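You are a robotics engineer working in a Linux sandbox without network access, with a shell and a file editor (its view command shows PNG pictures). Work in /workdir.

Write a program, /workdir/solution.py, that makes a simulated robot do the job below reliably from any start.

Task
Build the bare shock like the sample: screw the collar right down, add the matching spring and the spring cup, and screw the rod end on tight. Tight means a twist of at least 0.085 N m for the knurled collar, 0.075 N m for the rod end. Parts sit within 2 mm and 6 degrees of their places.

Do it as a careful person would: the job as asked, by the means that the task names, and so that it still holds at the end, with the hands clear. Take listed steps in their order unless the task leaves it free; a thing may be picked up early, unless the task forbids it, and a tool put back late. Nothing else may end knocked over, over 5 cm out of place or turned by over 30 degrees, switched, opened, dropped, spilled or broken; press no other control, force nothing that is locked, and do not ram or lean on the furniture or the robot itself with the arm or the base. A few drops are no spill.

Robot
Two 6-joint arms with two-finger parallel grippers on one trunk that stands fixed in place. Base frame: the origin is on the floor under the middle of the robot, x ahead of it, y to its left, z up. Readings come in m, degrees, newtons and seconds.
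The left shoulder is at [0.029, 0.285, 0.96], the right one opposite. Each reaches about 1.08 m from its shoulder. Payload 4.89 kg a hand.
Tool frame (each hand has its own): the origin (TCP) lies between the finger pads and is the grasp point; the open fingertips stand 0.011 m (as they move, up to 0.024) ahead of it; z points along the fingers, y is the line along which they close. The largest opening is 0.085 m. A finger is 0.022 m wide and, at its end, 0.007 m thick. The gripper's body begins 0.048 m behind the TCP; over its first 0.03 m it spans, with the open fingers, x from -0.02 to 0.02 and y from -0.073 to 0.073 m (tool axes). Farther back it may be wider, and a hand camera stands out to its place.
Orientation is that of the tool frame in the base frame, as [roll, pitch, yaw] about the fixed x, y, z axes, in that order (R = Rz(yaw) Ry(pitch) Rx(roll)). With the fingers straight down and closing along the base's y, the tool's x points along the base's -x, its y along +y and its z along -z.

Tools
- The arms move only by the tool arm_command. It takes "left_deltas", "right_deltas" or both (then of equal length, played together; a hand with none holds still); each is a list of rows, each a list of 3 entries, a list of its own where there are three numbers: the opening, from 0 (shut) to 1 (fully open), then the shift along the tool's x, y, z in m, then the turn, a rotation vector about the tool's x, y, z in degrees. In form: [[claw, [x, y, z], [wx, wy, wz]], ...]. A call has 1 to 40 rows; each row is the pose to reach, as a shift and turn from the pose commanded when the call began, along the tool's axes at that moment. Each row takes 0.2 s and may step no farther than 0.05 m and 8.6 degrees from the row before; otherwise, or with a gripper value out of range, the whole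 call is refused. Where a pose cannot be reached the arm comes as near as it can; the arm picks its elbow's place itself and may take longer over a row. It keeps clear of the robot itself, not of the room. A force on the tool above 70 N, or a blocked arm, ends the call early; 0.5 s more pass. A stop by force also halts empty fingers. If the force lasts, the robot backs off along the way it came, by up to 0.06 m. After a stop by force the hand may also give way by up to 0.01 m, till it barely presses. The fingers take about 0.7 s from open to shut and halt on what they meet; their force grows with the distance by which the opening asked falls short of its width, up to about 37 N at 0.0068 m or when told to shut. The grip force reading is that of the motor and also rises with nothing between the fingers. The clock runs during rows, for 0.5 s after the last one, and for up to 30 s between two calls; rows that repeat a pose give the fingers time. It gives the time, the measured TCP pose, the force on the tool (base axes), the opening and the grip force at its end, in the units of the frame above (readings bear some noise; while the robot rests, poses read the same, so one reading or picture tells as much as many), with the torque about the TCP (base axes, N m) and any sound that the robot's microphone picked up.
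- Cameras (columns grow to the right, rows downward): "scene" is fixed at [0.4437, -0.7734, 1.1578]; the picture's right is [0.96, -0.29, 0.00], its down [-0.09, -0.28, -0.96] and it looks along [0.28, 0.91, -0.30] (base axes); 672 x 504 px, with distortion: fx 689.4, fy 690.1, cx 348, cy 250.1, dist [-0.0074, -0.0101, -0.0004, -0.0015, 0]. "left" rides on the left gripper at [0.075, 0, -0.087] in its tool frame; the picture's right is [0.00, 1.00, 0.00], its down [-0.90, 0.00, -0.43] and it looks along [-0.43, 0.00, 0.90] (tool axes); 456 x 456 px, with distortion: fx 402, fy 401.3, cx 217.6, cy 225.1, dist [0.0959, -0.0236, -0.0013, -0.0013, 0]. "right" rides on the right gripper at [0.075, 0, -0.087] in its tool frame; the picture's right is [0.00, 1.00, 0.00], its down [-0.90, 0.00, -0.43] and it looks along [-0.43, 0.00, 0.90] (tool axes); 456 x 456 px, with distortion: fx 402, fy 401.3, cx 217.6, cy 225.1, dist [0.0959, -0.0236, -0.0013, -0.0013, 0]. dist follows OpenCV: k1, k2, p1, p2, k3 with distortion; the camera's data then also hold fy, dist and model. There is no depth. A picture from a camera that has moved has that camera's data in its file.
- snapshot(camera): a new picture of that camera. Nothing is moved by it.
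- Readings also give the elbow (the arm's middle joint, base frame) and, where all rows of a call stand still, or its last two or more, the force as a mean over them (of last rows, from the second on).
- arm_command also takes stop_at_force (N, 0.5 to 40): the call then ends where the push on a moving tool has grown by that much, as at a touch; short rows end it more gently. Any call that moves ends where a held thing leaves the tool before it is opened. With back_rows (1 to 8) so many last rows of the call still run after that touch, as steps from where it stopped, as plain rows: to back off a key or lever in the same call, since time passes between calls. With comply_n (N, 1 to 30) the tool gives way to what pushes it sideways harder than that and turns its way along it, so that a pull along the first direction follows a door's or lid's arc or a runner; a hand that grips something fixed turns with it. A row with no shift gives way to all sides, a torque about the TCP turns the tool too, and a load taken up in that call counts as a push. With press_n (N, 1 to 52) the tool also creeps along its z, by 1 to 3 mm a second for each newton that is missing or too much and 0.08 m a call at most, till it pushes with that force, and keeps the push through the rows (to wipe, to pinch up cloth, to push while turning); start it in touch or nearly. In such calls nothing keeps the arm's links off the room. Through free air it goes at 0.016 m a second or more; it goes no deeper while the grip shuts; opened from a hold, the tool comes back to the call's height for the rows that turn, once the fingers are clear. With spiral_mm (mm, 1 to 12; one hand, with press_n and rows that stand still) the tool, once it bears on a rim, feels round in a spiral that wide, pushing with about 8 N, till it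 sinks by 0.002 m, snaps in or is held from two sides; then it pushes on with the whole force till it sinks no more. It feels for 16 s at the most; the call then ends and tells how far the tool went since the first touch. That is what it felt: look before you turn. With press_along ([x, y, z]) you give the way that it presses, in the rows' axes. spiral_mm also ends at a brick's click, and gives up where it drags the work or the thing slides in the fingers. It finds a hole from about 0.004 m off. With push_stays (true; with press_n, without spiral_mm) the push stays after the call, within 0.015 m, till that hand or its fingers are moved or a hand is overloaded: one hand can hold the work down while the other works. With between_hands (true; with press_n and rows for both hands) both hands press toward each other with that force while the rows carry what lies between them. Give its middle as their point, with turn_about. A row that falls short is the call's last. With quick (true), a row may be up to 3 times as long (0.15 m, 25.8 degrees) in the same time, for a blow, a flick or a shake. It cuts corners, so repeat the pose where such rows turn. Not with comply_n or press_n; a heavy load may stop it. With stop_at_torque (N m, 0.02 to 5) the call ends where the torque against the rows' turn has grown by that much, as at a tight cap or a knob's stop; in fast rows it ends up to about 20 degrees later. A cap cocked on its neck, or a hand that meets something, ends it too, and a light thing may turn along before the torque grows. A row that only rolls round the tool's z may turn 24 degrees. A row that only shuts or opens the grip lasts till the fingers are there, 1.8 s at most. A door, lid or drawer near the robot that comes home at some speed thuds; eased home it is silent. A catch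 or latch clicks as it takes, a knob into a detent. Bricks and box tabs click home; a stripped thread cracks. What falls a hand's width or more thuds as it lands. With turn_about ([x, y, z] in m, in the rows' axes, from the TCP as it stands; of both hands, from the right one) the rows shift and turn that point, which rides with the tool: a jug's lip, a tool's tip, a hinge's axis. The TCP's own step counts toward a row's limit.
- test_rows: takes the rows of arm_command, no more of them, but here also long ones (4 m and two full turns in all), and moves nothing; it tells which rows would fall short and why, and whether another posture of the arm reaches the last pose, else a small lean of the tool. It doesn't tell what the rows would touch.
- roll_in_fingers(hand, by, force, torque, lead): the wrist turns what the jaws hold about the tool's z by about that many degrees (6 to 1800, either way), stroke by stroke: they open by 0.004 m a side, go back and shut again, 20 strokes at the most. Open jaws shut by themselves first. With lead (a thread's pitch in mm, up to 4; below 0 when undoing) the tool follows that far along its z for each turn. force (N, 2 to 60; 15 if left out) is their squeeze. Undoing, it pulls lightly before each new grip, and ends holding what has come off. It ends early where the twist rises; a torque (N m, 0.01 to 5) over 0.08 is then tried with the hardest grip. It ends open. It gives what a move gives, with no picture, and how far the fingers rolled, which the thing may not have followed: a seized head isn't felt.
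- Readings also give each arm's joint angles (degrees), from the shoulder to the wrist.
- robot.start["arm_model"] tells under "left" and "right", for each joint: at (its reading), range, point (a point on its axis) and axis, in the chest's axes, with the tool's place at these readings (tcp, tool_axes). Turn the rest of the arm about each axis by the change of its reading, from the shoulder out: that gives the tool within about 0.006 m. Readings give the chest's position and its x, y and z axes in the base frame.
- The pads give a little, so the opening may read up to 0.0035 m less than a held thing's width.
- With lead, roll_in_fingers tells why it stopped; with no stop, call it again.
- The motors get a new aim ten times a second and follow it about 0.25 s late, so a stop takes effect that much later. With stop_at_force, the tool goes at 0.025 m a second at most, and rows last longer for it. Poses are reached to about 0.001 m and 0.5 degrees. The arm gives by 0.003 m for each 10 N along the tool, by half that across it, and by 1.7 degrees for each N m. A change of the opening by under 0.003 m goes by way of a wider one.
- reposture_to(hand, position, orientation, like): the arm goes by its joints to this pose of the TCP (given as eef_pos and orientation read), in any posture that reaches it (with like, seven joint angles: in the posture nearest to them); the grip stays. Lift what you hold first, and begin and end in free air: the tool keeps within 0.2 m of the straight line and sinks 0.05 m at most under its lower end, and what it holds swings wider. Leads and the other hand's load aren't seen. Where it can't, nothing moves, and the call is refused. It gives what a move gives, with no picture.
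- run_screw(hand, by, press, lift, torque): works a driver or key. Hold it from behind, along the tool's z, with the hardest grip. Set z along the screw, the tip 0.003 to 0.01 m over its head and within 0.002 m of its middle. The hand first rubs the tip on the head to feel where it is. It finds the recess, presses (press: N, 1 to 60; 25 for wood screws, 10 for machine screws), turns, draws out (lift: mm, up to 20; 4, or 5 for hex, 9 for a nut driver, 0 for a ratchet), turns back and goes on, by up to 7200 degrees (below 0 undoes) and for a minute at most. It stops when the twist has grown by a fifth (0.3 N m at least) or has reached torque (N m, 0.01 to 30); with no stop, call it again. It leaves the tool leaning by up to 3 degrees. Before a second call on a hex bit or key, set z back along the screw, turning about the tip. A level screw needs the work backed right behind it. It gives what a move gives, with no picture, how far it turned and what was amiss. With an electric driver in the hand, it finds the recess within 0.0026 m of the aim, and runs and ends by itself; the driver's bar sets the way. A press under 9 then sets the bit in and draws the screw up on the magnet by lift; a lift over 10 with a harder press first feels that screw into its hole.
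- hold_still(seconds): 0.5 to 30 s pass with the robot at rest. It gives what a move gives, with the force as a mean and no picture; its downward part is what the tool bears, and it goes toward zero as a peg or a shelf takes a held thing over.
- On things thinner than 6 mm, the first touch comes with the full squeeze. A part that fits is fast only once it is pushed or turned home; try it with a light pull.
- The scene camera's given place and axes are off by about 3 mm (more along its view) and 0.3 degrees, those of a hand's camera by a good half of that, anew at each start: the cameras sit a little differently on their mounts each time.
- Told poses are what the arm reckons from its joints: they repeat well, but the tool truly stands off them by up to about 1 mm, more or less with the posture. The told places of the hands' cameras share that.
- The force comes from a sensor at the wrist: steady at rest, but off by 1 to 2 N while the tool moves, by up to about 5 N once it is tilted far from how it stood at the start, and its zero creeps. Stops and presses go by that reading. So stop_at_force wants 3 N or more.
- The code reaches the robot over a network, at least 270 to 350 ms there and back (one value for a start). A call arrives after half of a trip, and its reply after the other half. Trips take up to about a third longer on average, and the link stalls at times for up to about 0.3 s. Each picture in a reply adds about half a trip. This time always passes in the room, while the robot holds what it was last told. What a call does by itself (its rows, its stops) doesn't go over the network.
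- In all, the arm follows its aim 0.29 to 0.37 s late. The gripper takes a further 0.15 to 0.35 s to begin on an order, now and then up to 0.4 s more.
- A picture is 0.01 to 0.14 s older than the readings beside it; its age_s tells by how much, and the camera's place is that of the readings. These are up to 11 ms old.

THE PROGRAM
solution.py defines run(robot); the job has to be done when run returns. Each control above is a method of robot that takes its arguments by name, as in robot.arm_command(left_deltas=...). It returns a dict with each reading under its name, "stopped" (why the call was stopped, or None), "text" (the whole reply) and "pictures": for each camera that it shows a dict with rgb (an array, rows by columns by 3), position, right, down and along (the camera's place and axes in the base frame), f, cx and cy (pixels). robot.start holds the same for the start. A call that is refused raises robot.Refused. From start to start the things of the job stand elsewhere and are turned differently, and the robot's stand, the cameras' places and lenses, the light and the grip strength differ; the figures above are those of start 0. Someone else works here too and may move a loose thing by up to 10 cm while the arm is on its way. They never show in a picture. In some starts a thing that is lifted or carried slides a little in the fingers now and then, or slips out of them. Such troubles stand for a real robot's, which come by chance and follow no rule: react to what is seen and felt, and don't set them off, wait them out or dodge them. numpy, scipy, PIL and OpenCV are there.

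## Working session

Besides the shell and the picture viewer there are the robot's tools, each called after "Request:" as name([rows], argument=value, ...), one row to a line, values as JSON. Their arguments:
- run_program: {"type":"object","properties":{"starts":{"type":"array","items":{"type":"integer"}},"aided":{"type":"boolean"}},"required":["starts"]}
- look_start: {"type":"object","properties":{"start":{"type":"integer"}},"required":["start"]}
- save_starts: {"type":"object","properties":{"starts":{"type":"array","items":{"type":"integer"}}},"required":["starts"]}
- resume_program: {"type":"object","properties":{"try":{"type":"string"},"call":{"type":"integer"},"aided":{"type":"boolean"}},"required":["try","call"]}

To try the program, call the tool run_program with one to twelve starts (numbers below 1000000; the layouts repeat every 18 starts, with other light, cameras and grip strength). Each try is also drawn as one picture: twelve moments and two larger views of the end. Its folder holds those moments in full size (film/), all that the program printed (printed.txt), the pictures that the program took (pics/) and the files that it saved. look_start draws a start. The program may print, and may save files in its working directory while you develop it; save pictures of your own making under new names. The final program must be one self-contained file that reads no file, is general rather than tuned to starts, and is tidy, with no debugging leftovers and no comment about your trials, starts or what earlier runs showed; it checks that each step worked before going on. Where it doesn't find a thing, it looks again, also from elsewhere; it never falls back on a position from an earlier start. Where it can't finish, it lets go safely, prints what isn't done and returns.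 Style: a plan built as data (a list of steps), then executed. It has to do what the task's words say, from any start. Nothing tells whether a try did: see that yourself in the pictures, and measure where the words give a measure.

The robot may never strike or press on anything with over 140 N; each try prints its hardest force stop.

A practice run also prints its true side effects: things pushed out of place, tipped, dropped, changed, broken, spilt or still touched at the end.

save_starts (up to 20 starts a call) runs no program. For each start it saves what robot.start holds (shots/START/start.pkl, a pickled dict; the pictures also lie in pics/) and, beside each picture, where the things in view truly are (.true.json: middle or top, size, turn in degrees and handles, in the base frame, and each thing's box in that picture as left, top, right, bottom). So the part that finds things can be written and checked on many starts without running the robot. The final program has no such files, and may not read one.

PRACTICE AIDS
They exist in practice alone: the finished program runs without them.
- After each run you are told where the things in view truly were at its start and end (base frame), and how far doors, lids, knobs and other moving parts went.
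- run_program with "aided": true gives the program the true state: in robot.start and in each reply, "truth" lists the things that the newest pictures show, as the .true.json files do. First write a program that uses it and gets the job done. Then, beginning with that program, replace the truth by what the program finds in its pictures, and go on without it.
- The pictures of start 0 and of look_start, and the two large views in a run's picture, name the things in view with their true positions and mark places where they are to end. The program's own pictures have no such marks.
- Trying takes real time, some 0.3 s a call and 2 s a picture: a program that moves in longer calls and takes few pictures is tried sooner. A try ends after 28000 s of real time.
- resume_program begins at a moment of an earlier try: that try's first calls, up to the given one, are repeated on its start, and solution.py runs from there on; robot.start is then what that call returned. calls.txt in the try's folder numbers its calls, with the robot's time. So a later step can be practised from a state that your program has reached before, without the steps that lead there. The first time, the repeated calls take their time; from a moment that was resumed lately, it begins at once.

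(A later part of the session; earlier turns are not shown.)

```bash
cd /workdir/dev; cat p_task.py
```

```text
# ---------------------------------------------------------------- the work

CARRY = 0.13            # the fingertips' height over the table on the way: above both shocks
NEAR = 0.055            # their height for a close look at a loose part
MARGIN = 0.035          # by which a twist has to pass the one that is asked for
LOOKOUTS = [(0.77, 0.12, 0), (0.77, -0.07, 0), (0.70, 0.27, 0), (0.70, -0.20, 0), (0.66, 0.03, 0),
            (0.82, 0.17, -50), (0.82, -0.12, 60), (0.74, 0.05, -75), (0.74, -0.03, 75)]      # x, y, heading

# A part that has fallen over is taken at one lean, with the fingertips so far ahead of its middle, and let go at another.
Righting = namedtuple("Righting", "take_lean ahead leave_lean")
RIGHTING = {"lying": Righting(30, -0.0015, -60), "upturned": Righting(48, 0.0075, -68)}

Hold = namedtuple("Hold", "part foot origin")       # foot: from the fingertips, with the heading taken as zero


def rights(sighting, lean):
    """Whether a grasp at this lean is one that rights a fallen part."""
    return sighting.rest in RIGHTING and lean == RIGHTING[sighting.rest].take_lean


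def steady_peak(readings):
    """The highest mean of three readings in a row."""
    return max((np.mean(readings[first:first + 3]) for first in range(len(readings) - 2)), default=0.0)


class Builder:
    """Does the steps of the plan with whichever hand suits each of them."""

    def __init__(self, robot):
        self.robot, self.bench = robot, Bench()
        self.hands = [Hand(robot, "left"), Hand(robot, "right")]
        self.hand = self.hold = None
        self.tables = {}            # the table's height as each hand's camera measures it
        self.failed = []            # poses that were of no use, each with the turn that leads to a like one
        self.brought = set()        # the parts that have been carried toward the shock
        self.turns = {}             # how far each part has been screwed on
        self.last_heading = 0.0     # with which the newest part on the shock was let go

    # ---- getting about

    def height(self, above):
        return self.bench.table + above

    def rise(self):
        hand = self.hand
        if hand.pose.tips[2] < self.height(CARRY) - 0.003:
            hand.move(hand.pose.at(self.height(CARRY)), step=0.02)

    def descend(self, pose):
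        """Go down among things, ready to stop at a touch."""
        if self.hand.feel(pose, 6) and self.hand.tips[2] > pose.tips[2] + 0.002:
            self.failed.append((pose, 180))
            raise Trouble("the hand met something on its way down")

    def before_work(self, hand, point):
        """A pose well above the table by way of which a hand comes to a point, or leaves it."""
        tips = np.array([max(point[0] - 0.12, hand.rest.tips[0]), point[1], max(point[2], self.height(0.2))])
        return Pose(tips, hand.outward(tips), 10.0)

    def park(self):
        if self.hand:
            self.rise()
            hand = self.hand
            hand.move(*hand.route(self.before_work(hand, hand.pose.tips)), hand.rest, step=0.04)
            self.hand = None

    def travel(self, hand, goal, opening=None):
        """Bring a hand to a pose over the work, with the other hand out of its way."""
        if hand is self.hand:
            self.rise()
        else:
            self.park()
            self.hand = hand
            self.bench.table = self.tables.get(hand, self.bench.table)
            hand.move(self.before_work(hand, goal.tips), opening=opening, step=0.04)
        hand.move(*hand.route(goal), opening=opening)

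    # ---- looking

    def calibrate_cameras(self):
        for hand in self.hands:
            pictures = [self.robot.start["pictures"][hand.side]] if hand.width > FULL_OPENING - 0.001 else []
            hand.move(hand.rest, opening=FULL_OPENING, step=0.04)
            mount, share = calibrate(hand.mount, pictures + [hand.snapshot()])
            if share < 0.6:
                raise Trouble(f"the {hand.side} camera does not show its fingers clearly")
            hand.mount = mount

    def search(self, found, first=()):
        """Look down from one place after another until found() says so."""
        for x, y, heading in [*first, *LOOKOUTS]:
            if found():
                return
            tips = np.array([x, y, self.height(0.22)])
            hand = max(self.hands, key=lambda hand: hand.slack(Pose(tips, heading, 0)) + 0.04 * (hand is self.hand))
            pose = hand.least_lean(tips, heading)
            if pose:
                self.travel(hand, pose, opening=FULL_OPENING)
                view = hand.look()
                self.bench.note_stands(view)
                self.bench.note_parts(view)
        if not found():
            raise Trouble("not everything that is needed can be seen")

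    def survey(self):
        bench = self.bench
        self.search(lambda: bench.stand and bench.sample and all(part in bench.loose for part in PARTS))

    def refit_stand(self, view):
        bench, first = self.bench, self.hand not in self.tables
        guess = bench.stand._replace(place=at_height(bench.stand.place, bench.table))
        fits = (fit_stand(view, guess._replace(yaw=guess.yaw + turn), solids_of(bench.fitted), 0.003 if first else 0.0001)
                for turn in (0, -6, -12, 6, -18, -24, -30, -36))
        stand = next((stand for stand, share in fits if share > 0.62), None)
        if stand:
            bench.stand = stand
            bench.table = self.tables.setdefault(self.hand, stand.place[2])
        return stand is not None

    def look_at_stand(self, hand, lean=None, opening=None):
        """Hover over the shock and measure where it is; returns the picture."""
        for _ in range(3):
            tips = at_height(self.bench.stand.place, self.height(CARRY))
            pose = hand.least_lean(tips) if lean is None else Pose(tips, hand.outward(tips), lean)
            if pose is None or hand.slack(pose) < 0:
                raise Trouble(f"the shock is out of the {hand.side} hand's reach")
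            self.travel(hand, pose, opening=opening)
            view = hand.look()
            if self.hold:
                view.clear &= ~ndimage.binary_dilation(view.filled(self.held_foot() + self.hold.part.hull), iterations=3)
            if self.refit_stand(view):
                if np.hypot(*(self.bench.stand.place - tips)[:2]) < 0.008:
                    return view
            elif self.hold:
                raise Trouble("the stand is not where it was")
            else:
                old = self.bench.stand
                self.search(lambda: self.bench.stand is not old, [(old.place[0] - 0.08, old.place[1], 0)])
        raise Trouble("the stand cannot be measured")

    def shock_shows(self, feet):
        """Whether the shock, seen from one side or another, bears these parts with their feet at these heights."""
        hand = self.hand or self.hands[0]
        for swing in (0, 35, -35):
            place = self.bench.stand.place
            heading = hand.outward(place) + swing
            pose = Pose(at_height(place - 0.04 * level(heading), self.height(CARRY)), heading, 26)
            if hand.reaches(pose):
                self.travel(hand, pose, opening=0.06)
                view = hand.look()
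                self.refit_stand(view)
                if all(sits_at(view, part, at_height(self.bench.stand.place, self.height(z))) for part, z in feet.items()):
                    return True
        return False

    def look_at_part(self, part):
        """Find a loose part and see it from close by, with the hand ready to take it; returns the grasp."""
        bench = self.bench
        for _ in range(6):
            self.search(lambda: part in bench.loose)
            hand, grasp = self.choose_grasp(part)
            if hand not in self.tables:
                bench.note_parts(self.look_at_stand(hand, opening=0.06))
                continue
            before = bench.loose[part]
            above, opening = grasp.at(self.height(CARRY)), part.opening(before, grasp.heading)
            if before.rest == "upright":
                self.travel(hand, above, opening=opening)
                self.descend(grasp.at(before.place[2] + NEAR))
            else:
                self.travel(hand, hand.least_lean(above.tips, above.heading) or above, opening=opening)
            if part in bench.note_parts(hand.look()):
                now = bench.loose[part]
                if part.unmoved(before, now):
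                    return grasp.shifted(now.place - before.place)._replace(heading=grasp.heading + part.turn_between(before, now))
            else:
                bench.loose.pop(part, None)
                self.failed.append((grasp, 360))
                x, y = before.place[:2]
                self.search(lambda: part in bench.loose, [(x - 0.02, y, hand.outward(before.place))])
        raise Trouble(f"the {part.name} does not stay where it is seen")

    # ---- taking parts and setting them down

    def grasps(self, part, hand):
        """The headings and leans with which a hand can take a part, each with a measure of its drawbacks."""
        sighting = self.bench.loose[part]
        above, outward = at_height(sighting.place, self.height(CARRY)), hand.outward(sighting.place)
        if sighting.rest != "upright":
            lying, lean = sighting.rest == "lying", RIGHTING[sighting.rest].take_lean
            for turn in range(0, 360, 90 if lying else 15):
                heading, endwise = outward + wrap(sighting.yaw + turn - outward), lying and turn % 180 > 0
                if not endwise and (turn == 180 or part is not ROD_END):
                    yield heading, lean, 0.02 * abs(heading - outward)
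                steepest = hand.least_lean(above, heading)
                if steepest and steepest.lean < lean:
                    yield heading, steepest.lean, 8 + 3 * endwise + 0.3 * steepest.lean
            return
        at_shock = hand.least_lean(at_height(self.bench.stand.place, above[2]))
        swings = [(swing, 0) for swing in range(-150, 151, 15)]
        if part is ROD_END:
            swings = [(wrap(sighting.yaw - outward, 180) + turn + skew, abs(skew) / 8 + 4 * (turn % 180 > 0))
                      for turn in range(-180, 181, 90) for skew in (-12, 0, 12)]
        for swing, drawback in swings:
            steepest = hand.least_lean(above, outward + swing)
            if steepest and at_shock:
                lean = max(steepest.lean, at_shock.lean)
                yield steepest.heading, lean, drawback + 0.3 * lean + 0.015 * abs(swing)

    def suits(self, hand, pose):
        """Whether a hand can go down to a pose. With a steep lean its wrist comes low, so it must trail off the table."""
        trails = abs(pose.lean) <= 30 or level(pose.heading)[0] * np.sign(pose.lean) > 0.85
        return trails and hand.reaches(pose) and hand.reaches(pose.at(self.height(CARRY)))

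    def merit(self, pose, opening, obstacles):
        """How well a pose keeps clear of things, and of the poses that were of no use."""
        tried = sum(np.hypot(*(pose.tips - other.tips)[:2]) < 0.02 and abs(wrap(pose.heading - other.heading, period)) < 35
                    for other, period in self.failed)
        return np.interp(clearance(pose, opening, obstacles), [0, 0.008, 0.02], [0, 15, 19]) - 15 * tried

    def choose_grasp(self, part):
        sighting = self.bench.loose[part]
        obstacles, options = self.bench.obstacles(sighting.place, part), []
        for hand in self.hands:
            for heading, lean, drawback in self.grasps(part, hand):
                lowest = PAD * np.sin(np.radians(lean)) - 0.0003
                pose = Pose(sighting.place + UP * max(lowest, part.hold * (sighting.rest == "upright")), heading, lean)
                if rights(sighting, lean):
                    pose = pose.shifted(RIGHTING[sighting.rest].ahead * level(heading))
                if self.suits(hand, pose):
                    merit = self.merit(pose, part.opening(sighting, heading), obstacles) - drawback + 1.5 * (hand is self.hand)
                    options.append((merit, hand, pose))
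        if not options:
            raise Trouble(f"the {part.name} is out of reach")
        return max(options, key=lambda option: option[0])[1:]

    def choose_landing(self, part, sighting, grasp):
        """Where to set down a fallen part: on its foot, or else as it lay, but so that it can be righted next."""
        hand, spots, options = self.hand, self.bench.spots(), []
        lean, above, turn = grasp.lean, grasp.tips[2] - sighting.place[2], sighting.yaw - grasp.heading
        if rights(sighting, lean):
            lean, above, turn = RIGHTING[sighting.rest].leave_lean, 0.02 if part is CUP else part.height / 2 + 0.0015, 0
            # The forearm then comes as low as the table, so it has to stay in front of it.
            spots = [spot for spot in spots if spot[0] < np.min(spots, axis=0)[0] + 0.05]
        for spot in spots:
            obstacles = self.bench.obstacles(spot)
            room = np.hypot(*(obstacles - spot)[:, :2].T).min(initial=0.05)
            for swing in range(-160, 161, 10):
                pose = Pose(spot + UP * above, hand.outward(spot) + swing, lean)
                if abs(wrap(pose.heading + turn)) >= 140 and self.suits(hand, pose):
                    options.append((self.merit(pose, hand.width + 0.011, obstacles) + 500 * room, pose))
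        if not options:
            raise Trouble(f"there is no place to set the {part.name} down")
        return max(options, key=lambda option: option[0])[1]

    def held_foot(self):
        return self.hand.tips + turned(UP, self.hand.pose.heading) @ self.hold.foot

    def check_grip(self, part, upright=True):
        if not self.hand.grips_something or upright and self.hand.width > part.width + 0.0045:
            self.hold = None
            raise Trouble(f"the {part.name} is not between the fingers")

    def set_down(self, pose):
        hand = self.hand
        self.travel(hand, pose.at(self.height(CARRY)))
        hand.feel(pose.shifted(-UP * 0.003), 4)
        self.check_grip(self.hold.part, upright=False)
        if hand.tips[2] > pose.tips[2] + 0.012:
            self.failed.append((pose, 180))
            raise Trouble("the hand met something on its way down")
        hand.move(hand.pose.shifted(UP * 0.001), free=False)
        self.hold = None
        hand.release()
        self.rise()

    def take(self, part):
        """Get a part into the fingers upright; one that has fallen over is first set on its foot."""
        for _ in range(5):
            grasp = self.look_at_part(part)
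            hand, sighting = self.hand, self.bench.loose[part]
            hand.move(grasp.at(hand.pose.tips[2]))
            self.descend(grasp)
            hand.grip(part.grip)
            del self.bench.loose[part]
            if not hand.grips_something:
                self.failed.append((grasp, 180))
            self.check_grip(part, sighting.rest == "upright")
            self.hold = Hold(part, turned(UP, -hand.pose.heading) @ (sighting.place - hand.tips) * [1, 0, 1], grasp)
            if sighting.rest == "upright":
                return
            landing = self.choose_landing(part, sighting, grasp)
            self.set_down(landing)
            x, y = landing.tips[:2]
            self.search(lambda: part in self.bench.loose, [(x - 0.02, y, 0)])
        raise Trouble(f"the {part.name} does not stay on its foot")

    # ---- putting parts on

    def bears(self, part, foot):
        """Look whether the shock bears a part at this height, over the parts before it, and note the answer."""
        below = PARTS[:PARTS.index(part)]
        self.bench.fitted = below + [part]
        if not self.shock_shows({**{other: other.home for other in below}, part: foot}):
            self.bench.fitted = below
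        return part in self.bench.fitted

    def put_on(self, part):
        if part in self.brought and self.bears(part, part.seat):
            return
        self.take(part)
        self.brought.add(part)
        self.turns.pop(part, None)
        hand = self.hand
        self.look_at_stand(hand, self.hold.origin.lean)
        self.check_grip(part)
        axis = self.bench.stand.place

        def with_foot_at(z):
            return hand.pose._replace(tips=at_height(axis, self.height(z)) - (self.held_foot() - hand.tips))

        def push_home():
            hand.feel(with_foot_at(part.seat - 0.004), 8, step=0.002)
            self.check_grip(part)
            return self.held_foot()[2] < self.height(part.seat + 0.0015)

        for _ in range(3):
            hand.move(with_foot_at(part.entry + 0.012), with_foot_at(part.entry + 0.006), step=0.012)
            if np.hypot(*(self.held_foot() - axis)[:2]) < 0.0004:
                break
        if not push_home():
            hand.play([(hand.opening, hand.pose)] * 4, press_n=5, spiral_mm=3, press_along=(hand.axes.T @ -UP).tolist())
            if not push_home():
                raise Trouble(f"the {part.name} does not go on")
        self.hold, self.last_heading = None, hand.pose.heading
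        hand.release()
        if not self.bears(part, part.seat):
            raise Trouble(f"the {part.name} is not seen on the shock")

    # ---- screwing

    def stroke(self, hand, tips, opening):
        """The lean, and the first and last heading, of the longest clockwise stroke round the shock's axis."""
        obstacles = self.bench.obstacles(tips, self.bench.stand)
        obstacles, outward = obstacles[obstacles[:, 2] > self.height(0.03)], hand.outward(tips)

        def limit(lean, way):
            poses = (Pose(tips, outward + swing * way, lean) for swing in range(5, 180, 5))
            free = takewhile(lambda pose: hand.reaches(pose) and clearance(pose, opening, obstacles) > 0.004, poses)
            return outward + 5 * way * len(list(free))

        for lean in (0, 8, 12, 16, 20, 24, 28):
            if hand.reaches(Pose(tips, outward, lean)):
                first, last = limit(lean, 1), limit(lean, -1)
                spare = (first - last + 0.1) % 90
                if first - last > 89:
                    return lean, first - spare / 2, last + spare / 2
        return None

    def turn_part(self, part, last, twists, zero):
        """Turn the gripped part on to a heading, in ever smaller steps toward its seat; returns whether it is tight."""
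        hand, thread = self.hand, part.thread
        while hand.pose.heading > last + 1:
            angle = hand.pose.heading - last
            if max(twists[-2:], default=0) > 0.06:
                angle = min(angle, thread.nudge)
            else:
                angle = min(angle, max(thread.step, 360 * (thread.turns - 0.75 - self.turns[part])))
            self.turns[part] += angle / 360
            hand.move(hand.pose._replace(heading=hand.pose.heading - angle), free=False)
            twists.append(hand.twist - zero)
            if steady_peak(twists[:-thread.extra]) > thread.tight + MARGIN:
                return True
            if sum(twist > 0.07 for twist in twists) > 24 or self.turns[part] > thread.turns + 3:
                raise Trouble(f"the {part.name} turns without getting tight")
        return False

    def screw(self, part):
        bench, thread, gap = self.bench, part.thread, part.width + 0.01
        if part in self.turns:
            self.put_on(part)
        self.turns.setdefault(part, 0.0)

        def tips():
            foot = max(part.home, part.seat - thread.pitch * self.turns[part])
            return at_height(bench.stand.place, self.height(foot + thread.hold))

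        strokes = {hand: self.stroke(hand, tips(), gap) for hand in self.hands}
        hand = min(self.hands, key=lambda hand: strokes[hand][0] - (hand is self.hand) if strokes[hand] else 99)
        if strokes[hand] is None:
            raise Trouble("neither hand can turn round the shock")
        lean, first, last = strokes[hand]
        self.look_at_stand(hand, opening=gap)
        start = Pose(tips(), first - (first - self.last_heading) % 90, lean)
        self.travel(hand, start.at(self.height(CARRY)))
        self.descend(start)
        twists, idle, tight = [], [hand.twist], False
        while not tight:
            hand.move(start)
            idle.append(hand.twist)
            hand.grip(part.grip)
            self.check_grip(part)
            hand.move(start.shifted(-UP * thread.press), free=False)
            tight = self.turn_part(part, last, twists, np.mean(idle))
            self.last_heading = hand.pose.heading
            hand.move(hand.pose._replace(tips=tips()), free=False)
            hand.grip(gap)
            start = Pose(tips(), first, lean)
        if not self.bears(part, part.home):
            raise Trouble(f"the {part.name} is not seen right down")
        print(f"The {part.name} is down and tight: {steady_peak(twists):.3f} N m after {self.turns[part]:.1f} turns.")

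    # ---- ending

    def let_go(self):
        """Put back whatever is held and raise the hand."""
        hand = self.hand
        if hand is None:
            return
        hand.take_measured()
        if self.hold and hand.grips_something:
            self.set_down(self.hold.origin)
        self.hold = None
        hand.release()
        self.rise()


Step = namedtuple("Step", "what action arguments")

PLAN = [
    Step("set up the cameras", Builder.calibrate_cameras, ()),
    Step("find the stand, the sample and the parts", Builder.survey, ()),
    Step("put the collar on", Builder.put_on, (COLLAR,)),
    Step("screw the collar right down", Builder.screw, (COLLAR,)),
    Step("put the matching spring on", Builder.put_on, (SPRING,)),
    Step("put the spring cup on", Builder.put_on, (CUP,)),
    Step("put the rod end on", Builder.put_on, (ROD_END,)),
    Step("screw the rod end tight", Builder.screw, (ROD_END,)),
]
TRIES = 8


def carry_out(builder, step):
    for _ in range(TRIES):
        try:
            step.action(builder, *step.arguments)
            return True
        except (Trouble, ValueError, builder.robot.Refused) as trouble:
            print(f"{step.what}: {trouble}")
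            with suppress(Trouble, builder.robot.Refused):
                builder.let_go()
    return False


def run(robot):
    builder = Builder(robot)
    done = len(list(takewhile(lambda step: carry_out(builder, step), PLAN)))
    with suppress(Trouble, robot.Refused):
        builder.park()
    print("Not done: " + "; ".join(step.what for step in PLAN[done:]) if done < len(PLAN) else "The shock is built.")
```

```bash
cd /workdir/dev; cat p_bench.py p_find.py
```

```text
# ---------------------------------------------------------------- what is known of the bench

USUAL_TABLE = 0.74      # where the search for the table's height begins
CELL = 0.004


def block(xs, ys, zs, step):
    """Points that fill a box, given its limits along x, y and z."""
    lines = [np.linspace(low, high, int(np.ceil(abs(high - low) / step)) + 1) for low, high in (xs, ys, zs)]
    return np.stack(np.meshgrid(*lines), axis=-1).reshape(-1, 3)


def gripper_points(opening):
    """Points on the gripper and its camera, in the tool's axes from the fingertips."""
    half = opening / 2
    side = np.vstack([block((-PAD, PAD), (half, half + 0.0075), (0, -0.008), 0.008),
                      block((-PAD, PAD), (half + 0.007, half + 0.014), (-0.01, -0.03), 0.011),
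                      block((-0.018, 0.018), (half, half + 0.03), (-0.04, -0.04), 0.012),
                      block((-0.02, 0.02), (half + 0.02, 0.07), (-0.055, -0.1), 0.023)])
    return np.vstack([side, side * [1, -1, 1], rings((0.04, -0.1), (0.045, -0.15), (0.05, -0.2))[::3],
                      block((-0.06, 0.1), (-0.025, 0.025), (-0.1, -0.125), 0.027)])


class Bench:
    """The table's height, both stands, the loose parts, and a map of where the table is bare."""

    def __init__(self):
        self.table = USUAL_TABLE
        self.stand = self.sample = None
        self.loose, self.first_places, self.fitted = {}, {}, []
        self.cells = np.stack(np.meshgrid(np.arange(0.4, 1.2, CELL), np.arange(-0.5, 0.5, CELL), [0.0]), axis=-1)[:, :, 0]
        self.covered, self.bare = np.zeros((2, *self.cells.shape[:2]), bool)

    def stands(self):
        return [stand for stand in (self.stand, self.sample) if stand is not None]

    def floor(self, place):
        """The height of what a thing at this place rests on."""
        over = any(PLATE.depth(at_height((place - stand.place) @ turned(UP, stand.yaw), 0.01)) > 0 for stand in self.stands())
        return self.table + PLATE.top * over

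    def on_stand(self, stand, points):
        return at_height(stand.place, self.table) + points @ turned(UP, stand.yaw).T

    def shock_hull(self, stand):
        done = stand is self.sample or ROD_END in self.fitted
        return self.on_stand(stand, rings((0.021, PLATE.top), (0.021, 0.027), (0.014, 0.084), (0.008, 0.09 + 0.018 * done)))

    def note_stands(self, view):
        for stand, tint in find_stands(view, self.table, 0.005 if self.stand is None else 0.0001):
            if tint is not None and self.sample is None:
                self.sample, SPRING.tint = stand, tint
            elif tint is None and self.stand is None or self.sample and np.linalg.norm(stand.place - self.sample.place) > 0.06:
                self.stand, self.table = stand, stand.place[2]

    def note_parts(self, view):
        """Take in where a picture shows loose parts and bare table; returns the parts that it shows."""
        for stand in self.stands():
            view.clear &= ~view.filled(self.shock_hull(stand))
        shown = []
        for part in PARTS:
            if part in self.fitted or part is SPRING and part.tint is None:
                continue
            sightings = find_cup(view, self.table, self.floor) if part is CUP else find_by_outline(view, part, self.floor)
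            known = self.loose.get(part)
            best = min((sighting._replace(misfit=sighting.misfit * (0.6 if part.unmoved(known, sighting) else 1))
                        for sighting in sightings), key=lambda sighting: sighting.misfit, default=None)
            if known and view.shows(part.hull_at(known)).all():
                del self.loose[part]
            if best and best.misfit < 1 and (part not in self.loose or best.misfit < known.misfit + 0.25):
                self.loose[part] = best
                self.first_places.setdefault(part, best.place)
                shown.append(part)
        cells = self.cells + UP * self.table
        for part, sighting in self.loose.items():
            behind = ndimage.binary_dilation(view.filled(part.hull_at(sighting)), iterations=6)
            self.covered &= view.sample(behind, view.project(cells)) == 0
            view.clear &= ~behind
        for stand in self.stands():
            view.clear &= ~view.filled(self.on_stand(stand, block((-0.034, 0.034), (-0.047, 0.047), (0, 0.02), 1)))
        tones = view.sample(view.tone * (np.linalg.norm(view.tint, axis=2) < 0.17), view.project(cells))
        seen = view.shows(cells) & (np.linalg.norm(cells - view.eye, axis=2) < 0.4)
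        self.covered |= seen & (tones < 0.4)
        self.bare |= seen & (tones > 0.65)
        return shown

    def spots(self):
        """Places that are surely on the table: where the parts first stood, and halfway between those."""
        pairs = combinations_with_replacement(self.first_places.values(), 2)
        return [at_height((one + other) / 2, self.table) for one, other in pairs]

    def obstacles(self, near, apart_from=None):
        """The top points of what stands near a place. Thin things of unknown kind count as low, bulky ones as tall."""
        covered = self.covered & ~self.bare
        bulky = ndimage.binary_opening(covered, np.ones((10, 10)))
        rim = covered & ~ndimage.binary_erosion(bulky)
        points = [(self.cells + UP * (self.table + np.where(bulky, 0.11, 0.035))[..., None])[rim]]
        points += [part.hull_at(sighting) for part, sighting in self.loose.items() if part is not apart_from]
        for stand in self.stands():
            points.append(self.on_stand(stand, block((-0.032, 0.032), (-0.045, 0.045), (PLATE.top,) * 2, CELL)))
            if stand is not apart_from:
                points.append(self.shock_hull(stand))
        points = np.vstack(points)
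        return points[np.linalg.norm((points - near)[:, :2], axis=1) < 0.25]


def clearance(pose, opening, obstacles):
    """How near the hand comes to the obstacles on its way straight down to a pose."""
    points = pose.tips + gripper_points(opening) @ pose.axes.T
    points = points[points[:, 2] < obstacles[:, 2].max(initial=0) + 0.02]
    gaps = (points[:, None] - obstacles).astype(np.float32)
    gaps[..., 2] = np.maximum(gaps[..., 2], 0)
    return float(np.sqrt(np.sum(gaps ** 2, axis=2).min(initial=0.02 ** 2)))

SHAFT_TIP = 0.09

Stand = namedtuple("Stand", "place yaw")


def fit_stand(view, guess, fitted=(), height_spread=0.0001):
    """The stand near a guess, with the solids fitted so far, and how well the picture bears it out."""
    def frame(values):
        axes = Rotation.from_rotvec([*values[4:], 0]).as_matrix() @ turned(UP, values[3])
        return values[:3] + (UP - axes[:, 2]) * SHAFT_TIP, axes

    solids = [PLATE, LABEL, *SHOCK, *fitted]
    shift = best_shift([view], solids, guess.place, turned(UP, guess.yaw), lattice([0.004, 0.004, 0], [0.0005] * 3))
    values, share = fit_edges([view], solids, frame, [*(guess.place + shift), guess.yaw, 0, 0],
                              [0.003, 0.003, height_spread, 3, 0.002, 0.002], (4, 3, 2, 1.5))
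    return Stand(values[:3], values[3]), share


def find_stands(view, table, height_spread=0.0001):
    """All stands in a picture, each with the tint of its spring, or None if it has none."""
    points, ways = (np.vstack(parts) for parts in zip(PLATE.edges(UP), LABEL.edges(UP)))
    yaws = np.arange(-180, 180, 4)
    shapes = [(points @ turned(UP, yaw).T, ways @ turned(UP, yaw).T) for yaw in yaws]
    found = []
    for _, place, which in level_matches(view, table + PLATE.top, 0.0015, shapes)[:5]:
        guess = Stand(at_height(place, table), yaws[which])
        facing = np.degrees(np.arctan2(*(view.eye - place)[1::-1]))
        coils = np.array([guess.place + level(facing + side) * 0.009 + UP * z
                          for side in range(-60, 61, 20) for z in np.linspace(0.052, 0.072, 9)])
        if view.shows(coils).mean() < 0.5:
            continue
        tint = np.median(view.sample(view.tint, view.project(coils[view.shows(coils)])), axis=0)
        sprung = np.linalg.norm(tint) > 0.3
        stand, share = fit_stand(view, guess, solids_of(PARTS) if sprung else (), height_spread)
        if share > 0.66 and all(np.linalg.norm(stand.place - other.place) > 0.06 for other, _ in found):
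            found.append((stand, tint if sprung else None))
    return found


def rings(*sizes):
    """Points on level circles, each given by its radius and height."""
    return np.array([level(bearing) * radius + UP * z for radius, z in sizes for bearing in range(0, 360, 10)])


Sighting = namedtuple("Sighting", "place rest yaw misfit")

# While a part is screwed, the fingertips hold it so high over its foot and are aimed lower by the press, which keeps
# the stand from turning along. Near its seat it turns by steps, under load by nudges, and once tight by extra nudges.
Thread = namedtuple("Thread", "pitch turns hold press step nudge extra tight")


@dataclass(eq=False)
class Part:
    """A part of the shock. Its own frame has its foot at the origin and its axis along z."""
    name: str
    hull: np.ndarray        # points on its outside
    solids: list            # what gives it edges in a picture
    width: float            # between the fingers
    hold: float             # the fingertips' height over its foot as it is carried
    entry: float            # its foot's height over the table where it meets the shock,
    seat: float             # where a push leaves it,
    home: float             # and where it belongs
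    grip: float = 0.0       # the opening that is asked for to hold it
    ragged: float = 0.0006  # how far its outline in a picture may stray from its hull
    rolls: tuple = ()       # the turns about its axis with which it may lie on its side
    tint: object = None     # None for black and for bare metal
    thread: Thread = None

    @property
    def height(self):
        return self.hull[:, 2].max()

    def resting(self, rest, roll=0):
        """Its hull as it rests on a table with its middle over the origin; lying, its top end points along x."""
        axes = {"upright": np.eye(3), "lying": np.roll(np.eye(3), 1, axis=1), "upturned": np.diag([1, -1, -1])}[rest]
        points = (self.hull - UP * self.height / 2) @ turned(UP, roll) @ axes
        return points - UP * points[:, 2].min()

    def symmetry(self, rest):
        """The turn about the vertical after which it looks the same; zero if it does so after any."""
        return 180 * ((rest == "lying") + (self is ROD_END))

    def turn_between(self, before, now):
        return wrap(now.yaw - before.yaw, self.symmetry(now.rest)) if self.symmetry(now.rest) else 0.0

    def unmoved(self, before, now):
        """Whether two sightings agree."""
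        return (before is not None and now.rest == before.rest and np.linalg.norm(now.place - before.place) < 0.004
                and abs(self.turn_between(before, now)) < 15)

    def hull_at(self, sighting):
        return sighting.place + self.resting(sighting.rest) @ turned(UP, sighting.yaw).T

    def opening(self, sighting, heading):
        """How far fingers with this heading open to go round it."""
        return np.ptp(self.hull_at(sighting) @ level(heading + 90)) + 0.011

    def solids_at(self, height):
        return [solid._replace(bottom=solid.bottom + height, top=solid.top + height) for solid in self.solids]


COLLAR = Part("collar", rings((0.0125, 0), (0.0125, 0.008)), [Drum(0.0125, 0, 0.008)],
              width=0.025, hold=0.002, entry=0.069, seat=0.041, home=0.036, tint=np.array([2.0, -1.0, -1.0]),
              thread=Thread(pitch=0.00125, turns=4, hold=0.001, press=0.005, step=15, nudge=4, extra=3, tight=0.085))
SPRING = Part("spring", rings((0.01, 0), (0.01, 0.032)), [Drum(0.01, 0, 0.032)],
              width=0.02, hold=0.014, entry=0.069, seat=0.044, home=0.044, grip=0.013, ragged=0.0012, rolls=(0,))
CUP = Part("spring cup", rings((0.008, 0), (0.0115, 0.003), (0.0115, 0.0105)),
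           [Drum(0.0111, 0.003, 0.0105), Drum(0.0021, 0.0104, 0.0105)],
           width=0.023, hold=0.004, entry=0.09, seat=0.073, home=0.073)
ROD_END = Part("rod end", np.vstack([rings((0.0055, 0), (0.0055, 0.011)),
                                     rings((0.0065, -0.0035), (0.0065, 0.0035))[:, [0, 2, 1]] + UP * 0.017]),
               [Drum(0.0055, 0, 0.011)], width=0.011, hold=0.004, entry=0.09, seat=0.087, home=0.083, rolls=(0, 90),
               thread=Thread(pitch=0.0007, turns=6, hold=0.0135, press=0.0035, step=30, nudge=7.5, extra=5, tight=0.075))
UPTURNED_CUP = [Drum(0.0113, 0, 0.0063), Drum(0.0066, 0.0063, 0.0105), Drum(0.0033, 0.0104, 0.0105)]
PARTS = [COLLAR, SPRING, CUP, ROD_END]


def solids_of(parts):
    return [solid for part in parts for solid in part.solids_at(part.home)]


def find_by_outline(view, part, floor):
    """Where a picture shows a coloured or black part; floor(place) is the height of what lies under it."""
    mask = cv2.morphologyEx((view.coloured(part.tint) & view.clear).astype(np.uint8), cv2.MORPH_CLOSE, np.ones((3, 3)))
    hidden = ndimage.binary_dilation(~view.clear)
    size = np.linalg.norm(np.ptp(part.hull, axis=0))
    for contour in cv2.findContours(mask, cv2.RETR_LIST, cv2.CHAIN_APPROX_NONE)[0]:
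        outline = contour[:, 0]
        if cv2.contourArea(contour, True) > -60 or hidden[outline[:, 1], outline[:, 0]].any():
            continue
        place = view.on_plane(outline.mean(axis=0), floor(view.eye) + part.height / 2)
        if 0.3 * size < np.max(extents(outline) + extents(-outline)) / view.scale(place) < 1.2 * size:
            for rest, roll in [("upright", 0)] + [("lying", roll) for roll in part.rolls]:
                hull = part.resting(rest, roll)
                foot, yaw, misfit = fit_outline(view, outline, hull, floor(place), range(0, 360, 10) if part.symmetry(rest) else [0])
                if mask[view.filled(foot + hull @ turned(UP, yaw).T)].mean() > 0.45:
                    yield Sighting(foot, rest, yaw, misfit / part.ragged)


def find_cup(view, table, floor):
    """Where a picture shows a round, uncoloured face of the cup's size with a dark hole, which is wider underneath."""
    shape = tuple(np.vstack(parts) for parts in zip(*(solid.edges(UP) for solid in CUP.solids)))
    disc = np.array([point for point in lattice([0.005, 0.005, 0], [0.0004] * 3) if np.linalg.norm(point) < 0.005])
    for z in (table, table + PLATE.top):
        for _, top, _ in level_matches(view, z + CUP.height, 0.0007, [shape])[:8]:
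            tones, tints = (view.sample(image, view.project(top + disc)) for image in (view.tone, view.tint))
            darkest, face = np.percentile(tones, [3, 70])
            if floor(top) != z or np.linalg.norm(tints, axis=1).mean() > 0.15 or darkest > 0.75 * face or face < 0.45:
                continue
            hole = disc[tones < (darkest + face) / 2]
            radius = np.sqrt(len(hole) / len(disc)) * 0.005
            rest, solids = ("upright", CUP.solids) if radius < 0.0026 else ("upturned", UPTURNED_CUP)
            values, share = fit_edges([view], solids, lambda values: (at_height(values, z), np.eye(3)),
                                      (top + hole.mean(axis=0))[:2], [0.003, 0.003], (3, 2, 1.5))
            is_round = np.sqrt(2 * hole.var(axis=0).sum()) < 1.2 * radius
            if is_round and view.shows(at_height(values, z) + CUP.hull).mean() > 0.9:
                yield Sighting(at_height(values, z), rest, 0.0, (1 - share) / 0.55)


def sits_at(view, part, foot):
    """Whether a side view shows a part's colour down to this foot; of the cup, whether it hides the spring's top."""
    if part is CUP:
        return view.coloured(SPRING.tint)[view.filled(foot + rings((0.009, 0.0055), (0.009, 0.0105)))].mean() < 0.025
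    facing = np.degrees(np.arctan2(*(view.eye - foot)[1::-1]))
    heights, needed = (np.linspace(0.001, 0.01, 10), 0.5) if part is SPRING else (np.linspace(0.001, 0.003, 5), 0.8)
    band = np.array([foot + level(facing + side) * part.width / 2 + UP * z for side in range(-30, 31, 10) for z in heights])
    colour = view.tone < 0.35 if part is ROD_END else view.coloured(part.tint)
    return view.sample(colour, view.project(band)).mean() > needed
```

```bash
cd /workdir/dev; cat p_view.py p_fit.py p_shapes.py
```

```text
# ---------------------------------------------------------------- pictures

class View:
    """A hand camera's picture, balanced so that the table is white, with the camera's place."""

    def __init__(self, picture, mount, tcp=np.zeros(3), tool=np.eye(3), width=None):
        self.tcp, self.tool = tcp, tool
        self.eye, self.axes = tcp + tool @ mount[0], mount[1] @ tool.T
        self.focal = np.array([picture["f"], picture.get("fy", picture["f"])])
        self.middle = np.array([picture["cx"], picture["cy"]])
        self.distortion = np.array(picture.get("dist", np.zeros(5)), float)
        rgb = np.asarray(picture["rgb"], np.float32)
        grey = rgb.mean(axis=2)
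        low, high = np.percentile(grey, [70, 92])
        self.colour = cv2.GaussianBlur(rgb / np.median(rgb[(grey >= low) & (grey <= high)], axis=0), (0, 0), 0.6)
        self.tone = self.colour.mean(axis=2)
        self.tint = (self.colour - self.tone[..., None]) / (self.tone[..., None] + 0.1)
        self.clear = np.zeros(grey.shape, bool)
        self.clear[1:-1, 1:-1] = True
        if width is not None:
            self.hide_fingers(width)

    def project(self, points):
        local = (points - self.eye) @ self.axes.T
        flat = np.clip(local[..., :2] / np.maximum(local[..., 2:], 1e-3), -1.2, 1.2)
        k1, k2, p1, p2, k3 = self.distortion
        r = np.sum(flat ** 2, axis=-1, keepdims=True)
        skew = np.array([p2, p1])
        bent = flat * (1 + r * (k1 + r * (k2 + r * k3)) + 2 * flat @ skew[:, None]) + r * skew
        return bent * self.focal + self.middle

    def on_plane(self, pixel, z):
        flat = (np.asarray(pixel, float) - self.middle) / self.focal
        straight = cv2.undistortPoints(flat.reshape(1, 1, 2), np.eye(3), self.distortion).ravel()
        ray = np.append(straight, 1.0) @ self.axes
        return self.eye + ray * (z - self.eye[2]) / ray[2]

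    def scale(self, point):
        """Pixels to the metre at a point."""
        return self.focal[0] / ((point - self.eye) @ self.axes[2])

    def filled(self, points):
        """The mask of the convex body round these points."""
        mask = np.zeros(self.tone.shape, np.uint8)
        cv2.fillConvexPoly(mask, cv2.convexHull(np.round(self.project(points)).astype(np.int32)), 1)
        return mask > 0

    def hide_fingers(self, width):
        half, tip = width / 2, np.interp(width, [0.035, 0.06, FULL_OPENING], [TIP, 0.019, 0.011])
        finger = [(0.012, half - 0.001, tip), (0.012, half + 0.010, tip),
                  (0.015, half - 0.001, tip - 0.07), (0.016, half + 0.024, tip - 0.035)]
        link = [(0.016, half + 0.01, tip - 0.036), (0.02, 0.075, -0.022), (0.02, 0.075, -0.05), (0.02, half, -0.05)]
        for corners in (finger, link):
            for side in (-1, 1):
                body = np.array([(x * face, y * side, z) for x, y, z in corners for face in (-1, 1)])
                self.clear &= ~self.filled(self.tcp + body @ self.tool.T)

    @staticmethod
    def sample(image, pixels):
        grid = pixels.reshape(len(pixels), -1, 2).astype(np.float32)
        values = cv2.remap(image.astype(np.float32), grid[..., 0], grid[..., 1], cv2.INTER_LINEAR)
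        return values.reshape(pixels.shape[:-1] + image.shape[2:])

    def shows(self, points):
        return self.sample(self.clear, self.project(points)) > 0.99

    def coloured(self, tint):
        """The mask of what has this tint; without a tint, of what is black."""
        if tint is None:
            tone = self.tone / cv2.GaussianBlur(ndimage.grey_closing(self.tone, 61), (0, 0), 4)
            low, high = ndimage.minimum_filter(tone, 7), ndimage.maximum_filter(tone, 7)
            colourful = ndimage.binary_fill_holes(np.linalg.norm(self.tint, axis=2) > 0.3)
            return (tone < np.minimum(0.46, (low + high) / 2 + 0.04)) & (low < 0.4) & ~colourful
        along = self.tint @ unit(tint)
        return (along > 0.3) & (along > 0.85 * np.linalg.norm(self.tint, axis=2))

    def plan(self, z, cell):
        """The picture laid flat on a level plane: the cells' places, their tones, and which of them are seen."""
        height, width = self.tone.shape
        corners = np.array([self.on_plane((u, v), z) for u in (0, width) for v in (0, 0.8 * height)])
        low, high = np.maximum(corners.min(axis=0), self.eye - 0.3), np.minimum(corners.max(axis=0), self.eye + 0.3)
        x, y = np.meshgrid(np.arange(low[0], high[0], cell), np.arange(low[1], high[1], cell))
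        places = np.stack([x, y, np.full(x.shape, z)], axis=-1)
        return places, self.sample(self.tone, self.project(places)), self.shows(places)


# ---------------------------------------------------------------- fitting shapes to pictures

class Drum(namedtuple("Drum", "radius bottom top")):
    """An upright cylinder on the z axis."""

    def edges(self, eye):
        count = int(np.clip(self.radius * 4000, 16, 48))
        angles = np.arange(count) * 2 * np.pi / count
        out = np.stack([np.cos(angles), np.sin(angles), 0 * angles], axis=1)
        points = [out * self.radius + UP * z for z in (self.bottom, self.top)]
        ways = [np.cross(UP, out)] * 2
        heights = np.arange(self.bottom + 0.001, self.top - 0.0005, 0.001)[:, None]
        if np.hypot(*eye[:2]) > 2 * self.radius:
            for sign in (-1, 1):
                graze = np.arctan2(eye[1], eye[0]) + sign * np.arccos(self.radius / np.hypot(*eye[:2]))
                points.append(level(np.degrees(graze)) * self.radius + UP * heights)
                ways.append(UP + 0 * heights)
        return np.vstack(points), np.vstack(ways)

    def depth(self, points):
        """How deep points lie inside; below zero, how far outside."""
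        z = points[..., 2]
        return np.minimum(self.radius - np.hypot(points[..., 0], points[..., 1]),
                          np.minimum(z - self.bottom, self.top - z))


class Slab(namedtuple("Slab", "front back half_width bottom top")):
    """A box that lies across the x axis."""

    def edges(self, eye):
        corners = np.array([[self.front, -self.half_width, self.top], [self.front, self.half_width, self.top],
                            [self.back, self.half_width, self.top], [self.back, -self.half_width, self.top]])
        points, ways = [], []
        for start, end in zip(corners, np.roll(corners, 1, axis=0)):
            shares = np.linspace(0.08, 0.92, int(np.linalg.norm(end - start) / 0.002))[:, None]
            points.append(start + (end - start) * shares)
            ways.append(unit(end - start) + 0 * shares)
        return np.vstack(points), np.vstack(ways)

    def depth(self, points):
        x, y, z = np.moveaxis(points, -1, 0)
        return np.min([x - self.front, self.back - x, self.half_width - np.abs(y), z - self.bottom, self.top - z], axis=0)


class Wire(namedtuple("Wire", "lines")):
    """Straight edges that hide nothing."""

    def edges(self, eye):
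        points = [np.linspace(start, end, 10) for start, end in self.lines]
        return np.vstack(points), np.vstack([unit(row[-1] - row[0]) + 0 * row for row in points])

    def depth(self, points):
        return np.full(points.shape[:-1], -1.0)


def seen_edges(view, solids, place, axes):
    """Points on the solids' edges that the camera sees, in the solids' frame, and the edges' normals in the picture."""
    eye = (view.eye - place) @ axes
    points, ways = (np.vstack(parts) for parts in zip(*(solid.edges(eye) for solid in solids)))
    sight = points[:, None] + unit(eye - points)[:, None] * np.geomspace(0.0008, 0.11, 40)[:, None]
    seen = np.all([solid.depth(sight).max(axis=1) < 0.0001 for solid in solids], axis=0)
    seen &= view.shows(place + points @ axes.T)
    points, ways = points[seen], ways[seen]
    along = view.project(place + (points + 0.0002 * ways) @ axes.T) - view.project(place + points @ axes.T)
    return points, unit(along[:, ::-1] * [1, -1] + 1e-12)


def nearest_edges(view, pixels, normals, reach):
    """For each pixel the clearest edge along its normal, and a weight for it."""
    offsets = np.arange(-reach - 1, reach + 1.01, 0.5)
    line = pixels[:, None] + normals[:, None] * offsets[:, None]
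    beside = normals[:, None, ::-1] * [1, -1]
    tones = np.mean([view.sample(view.tone, line + beside * shift) for shift in (-1, 0, 1)], axis=0)
    slope = np.abs(tones[:, 2:] - tones[:, :-2])
    peaks = (slope[:, 1:-1] >= slope[:, :-2]) & (slope[:, 1:-1] > slope[:, 2:])
    merit = peaks * np.sqrt(slope[:, 1:-1]) * np.exp(-0.5 * (offsets[2:-2] / reach) ** 2)
    best, rows = merit.argmax(axis=1), np.arange(len(pixels))
    before, peak, after = (slope[rows, best + k] for k in range(3))
    offset = offsets[best + 2] + 0.25 * (after - before) / np.maximum(2 * peak - before - after, 1e-6)
    found = peaks[rows, best]
    return pixels + normals * (offset * found)[:, None], found * np.clip(peak / 0.02 - 0.3, 0, 1)


def best_shift(views, solids, place, axes, shifts):
    """Of many shifts of the solids, the one that lays their edges on the clearest edges of the pictures."""
    merit = np.zeros(len(shifts))
    for view in views:
        points, normals = seen_edges(view, solids, place, axes)
        slopes = np.dstack(np.gradient(view.tone)[::-1])
        for point, normal in zip(place + points @ axes.T, normals):
            merit += np.sqrt(np.abs(view.sample(slopes, view.project(point + shifts)) @ normal))
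    return shifts[merit.argmax()]


def lattice(reaches, steps):
    """All shifts within these reaches along x, y and z."""
    lines = [np.arange(-reach, reach + step / 2, step) for reach, step in zip(reaches, steps)]
    return np.stack(np.meshgrid(*lines), axis=-1).reshape(-1, 3)


def fit_edges(views, solids, frame, start, spread, reaches=(5, 3, 2, 1.5)):
    """Fit solids to pictures. frame(values) gives their place and axes; spread is each value's uncertainty.

    Returns the values and the share of the edges that the pictures bear out."""
    values, start, spread = np.array(start, float), np.array(start, float), np.array(spread, float)

    def misses(values, matches):
        place, axes = frame(values)
        return np.concatenate([np.sum((view.project(place + points @ axes.T) - targets) * normals, axis=1)
                               for view, (points, normals, targets, _) in zip(views, matches)])

    for reach in reaches:
        place, axes = frame(values)
        matches = []
        for view in views:
            points, normals = seen_edges(view, solids, place, axes)
            if len(points) < 12:
                return values, 0.0
            matches.append((points, normals, *nearest_edges(view, view.project(place + points @ axes.T), normals, reach)))
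        clarity = np.concatenate([match[3] for match in matches])
        for _ in range(4):
            miss = misses(values, matches)
            slopes = np.stack([misses(values + 0.01 * step, matches) - miss for step in np.diag(spread)], axis=1) / 0.01
            weighted = slopes.T * clarity / (1 + (miss / (0.3 * reach)) ** 2)
            values -= spread * np.linalg.solve(weighted @ slopes + np.eye(len(values)),
                                               weighted @ miss + (values - start) / spread)
    return values, float(np.mean(clarity * (np.abs(misses(values, matches)) < 0.9)))


def level_matches(view, z, cell, shapes):
    """Where flat shapes, each given as edge points and directions, match the picture on a level plane.

    Returns (score, place, number of the shape), the best first."""
    places, tones, seen = view.plan(z, cell)
    slope = cv2.Sobel(tones, cv2.CV_32F, 1, 0) + 1j * cv2.Sobel(tones, cv2.CV_32F, 0, 1)
    field = slope ** 2 / (np.abs(slope) ** 2 + 0.12 ** 2) * ndimage.binary_erosion(seen)
    scores = []
    for points, ways in shapes:
        cells = np.round(points[:, :2] / cell).astype(int)
        reach = np.abs(cells).max()
        stencil = np.zeros((2 * reach + 1, 2 * reach + 1), complex)
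        np.add.at(stencil, (cells[:, 1] + reach, cells[:, 0] + reach), -(ways[:, 0] + 1j * ways[:, 1]) ** 2 / len(cells))
        scores.append(sum(cv2.filter2D(side(field), -1, side(stencil), borderType=cv2.BORDER_CONSTANT)
                          for side in (np.real, np.imag)))
    best, which = np.max(scores, axis=0), np.argmax(scores, axis=0)
    peaks = (best == ndimage.maximum_filter(best, 21)) & (best > 0.2)
    return sorted(zip(best[peaks], places[peaks], which[peaks]), key=lambda match: -match[0])


COMPASS = np.array([level(bearing)[:2] for bearing in range(0, 360, 10)])


def extents(pixels):
    """How far an outline reaches in each direction."""
    return np.max(pixels @ COMPASS.T, axis=0)


def fit_outline(view, outline, hull, z, yaws):
    """Lay a convex body, resting at height z, into an outline; returns its place, its yaw and the misfit in m."""
    target, middle = extents(outline), hull.mean(axis=0)
    place = at_height(view.on_plane(outline.mean(axis=0), z + middle[2]), z)

    def misses(values):
        points = at_height(values, z) + hull @ turned(UP, values[2]).T
        return np.append(extents(view.project(points)) + values[3] - target, 2.0 * (values[3] + 0.7))

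    def shape_miss(yaw):
        miss = misses([*place[:2], yaw, -0.7])[:-1]
        return np.linalg.norm(miss - COMPASS @ (COMPASS.T @ miss) * 2 / len(COMPASS))

    fits = [least_squares(misses, [*place[:2], yaw, -0.7], x_scale=[0.001, 0.001, 10, 1], loss="soft_l1", max_nfev=15)
            for yaw in sorted(yaws, key=shape_miss)[:3]]
    best = min(fits, key=lambda fit: fit.cost)
    return at_height(best.x, z), best.x[2], float(np.sqrt(np.mean(best.fun ** 2)) / view.scale(place))


# ---------------------------------------------------------------- the things of the job

def open_pads():
    """The edges of both finger pads that a hand's camera sees when the gripper is wide open, in the tool frame."""
    lines = np.array([[(11, 6.6, -6), (11, 6.6, -34)], [(11, 1.5, -6), (11, 1.5, -34)],
                      [(-11, 0, -7), (-11, 0, -35)], [(-6, 0, 0), (6, 0, 0)], [(11, 1.5, -3.5), (11, 5.5, -3.5)],
                      [(11, 2, -37.4), (11, 5.5, -37.4)]]) / 1000 + [0, 0.0427, 0.011]
    return Wire(np.vstack([lines, lines * [1, -1, 1]]))


def calibrate(mount, pictures):
    """Correct a camera's mount by where its pictures show the wide open fingers; also returns how well they fit."""
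    views, (eye, axes) = [View(picture, mount) for picture in pictures], mount

    def frame(values):
        turn = Rotation.from_rotvec(values[3:]).as_matrix()
        return eye + values[:3] - turn @ eye, turn

    shift = best_shift(views, [open_pads()], np.zeros(3), np.eye(3), lattice([0.005, 0.005, 0.01], [0.0004, 0.0003, 0.0008]))
    values, share = fit_edges(views, [open_pads()], frame, [*shift, 0, 0, 0], [0.003] * 6, (2, 1.5, 1.5))
    place, turn = frame(values)
    return ((eye - place) @ turn, axes @ turn), share


PLATE = Slab(-0.0313, 0.0313, 0.0446, 0.0, 0.0178)
LABEL = Slab(-0.0292, -0.0151, 0.0351, 0.0, 0.018)
SHOCK = [Slab(-0.0115, 0.0115, 0.0159, 0.0178, 0.0265), Drum(0.0115, 0.0273, 0.0346), Drum(0.0074, 0.0346, 0.0644),
         Drum(0.005, 0.0685, 0.0688), Drum(0.002, 0.0688, 0.0885)]
```

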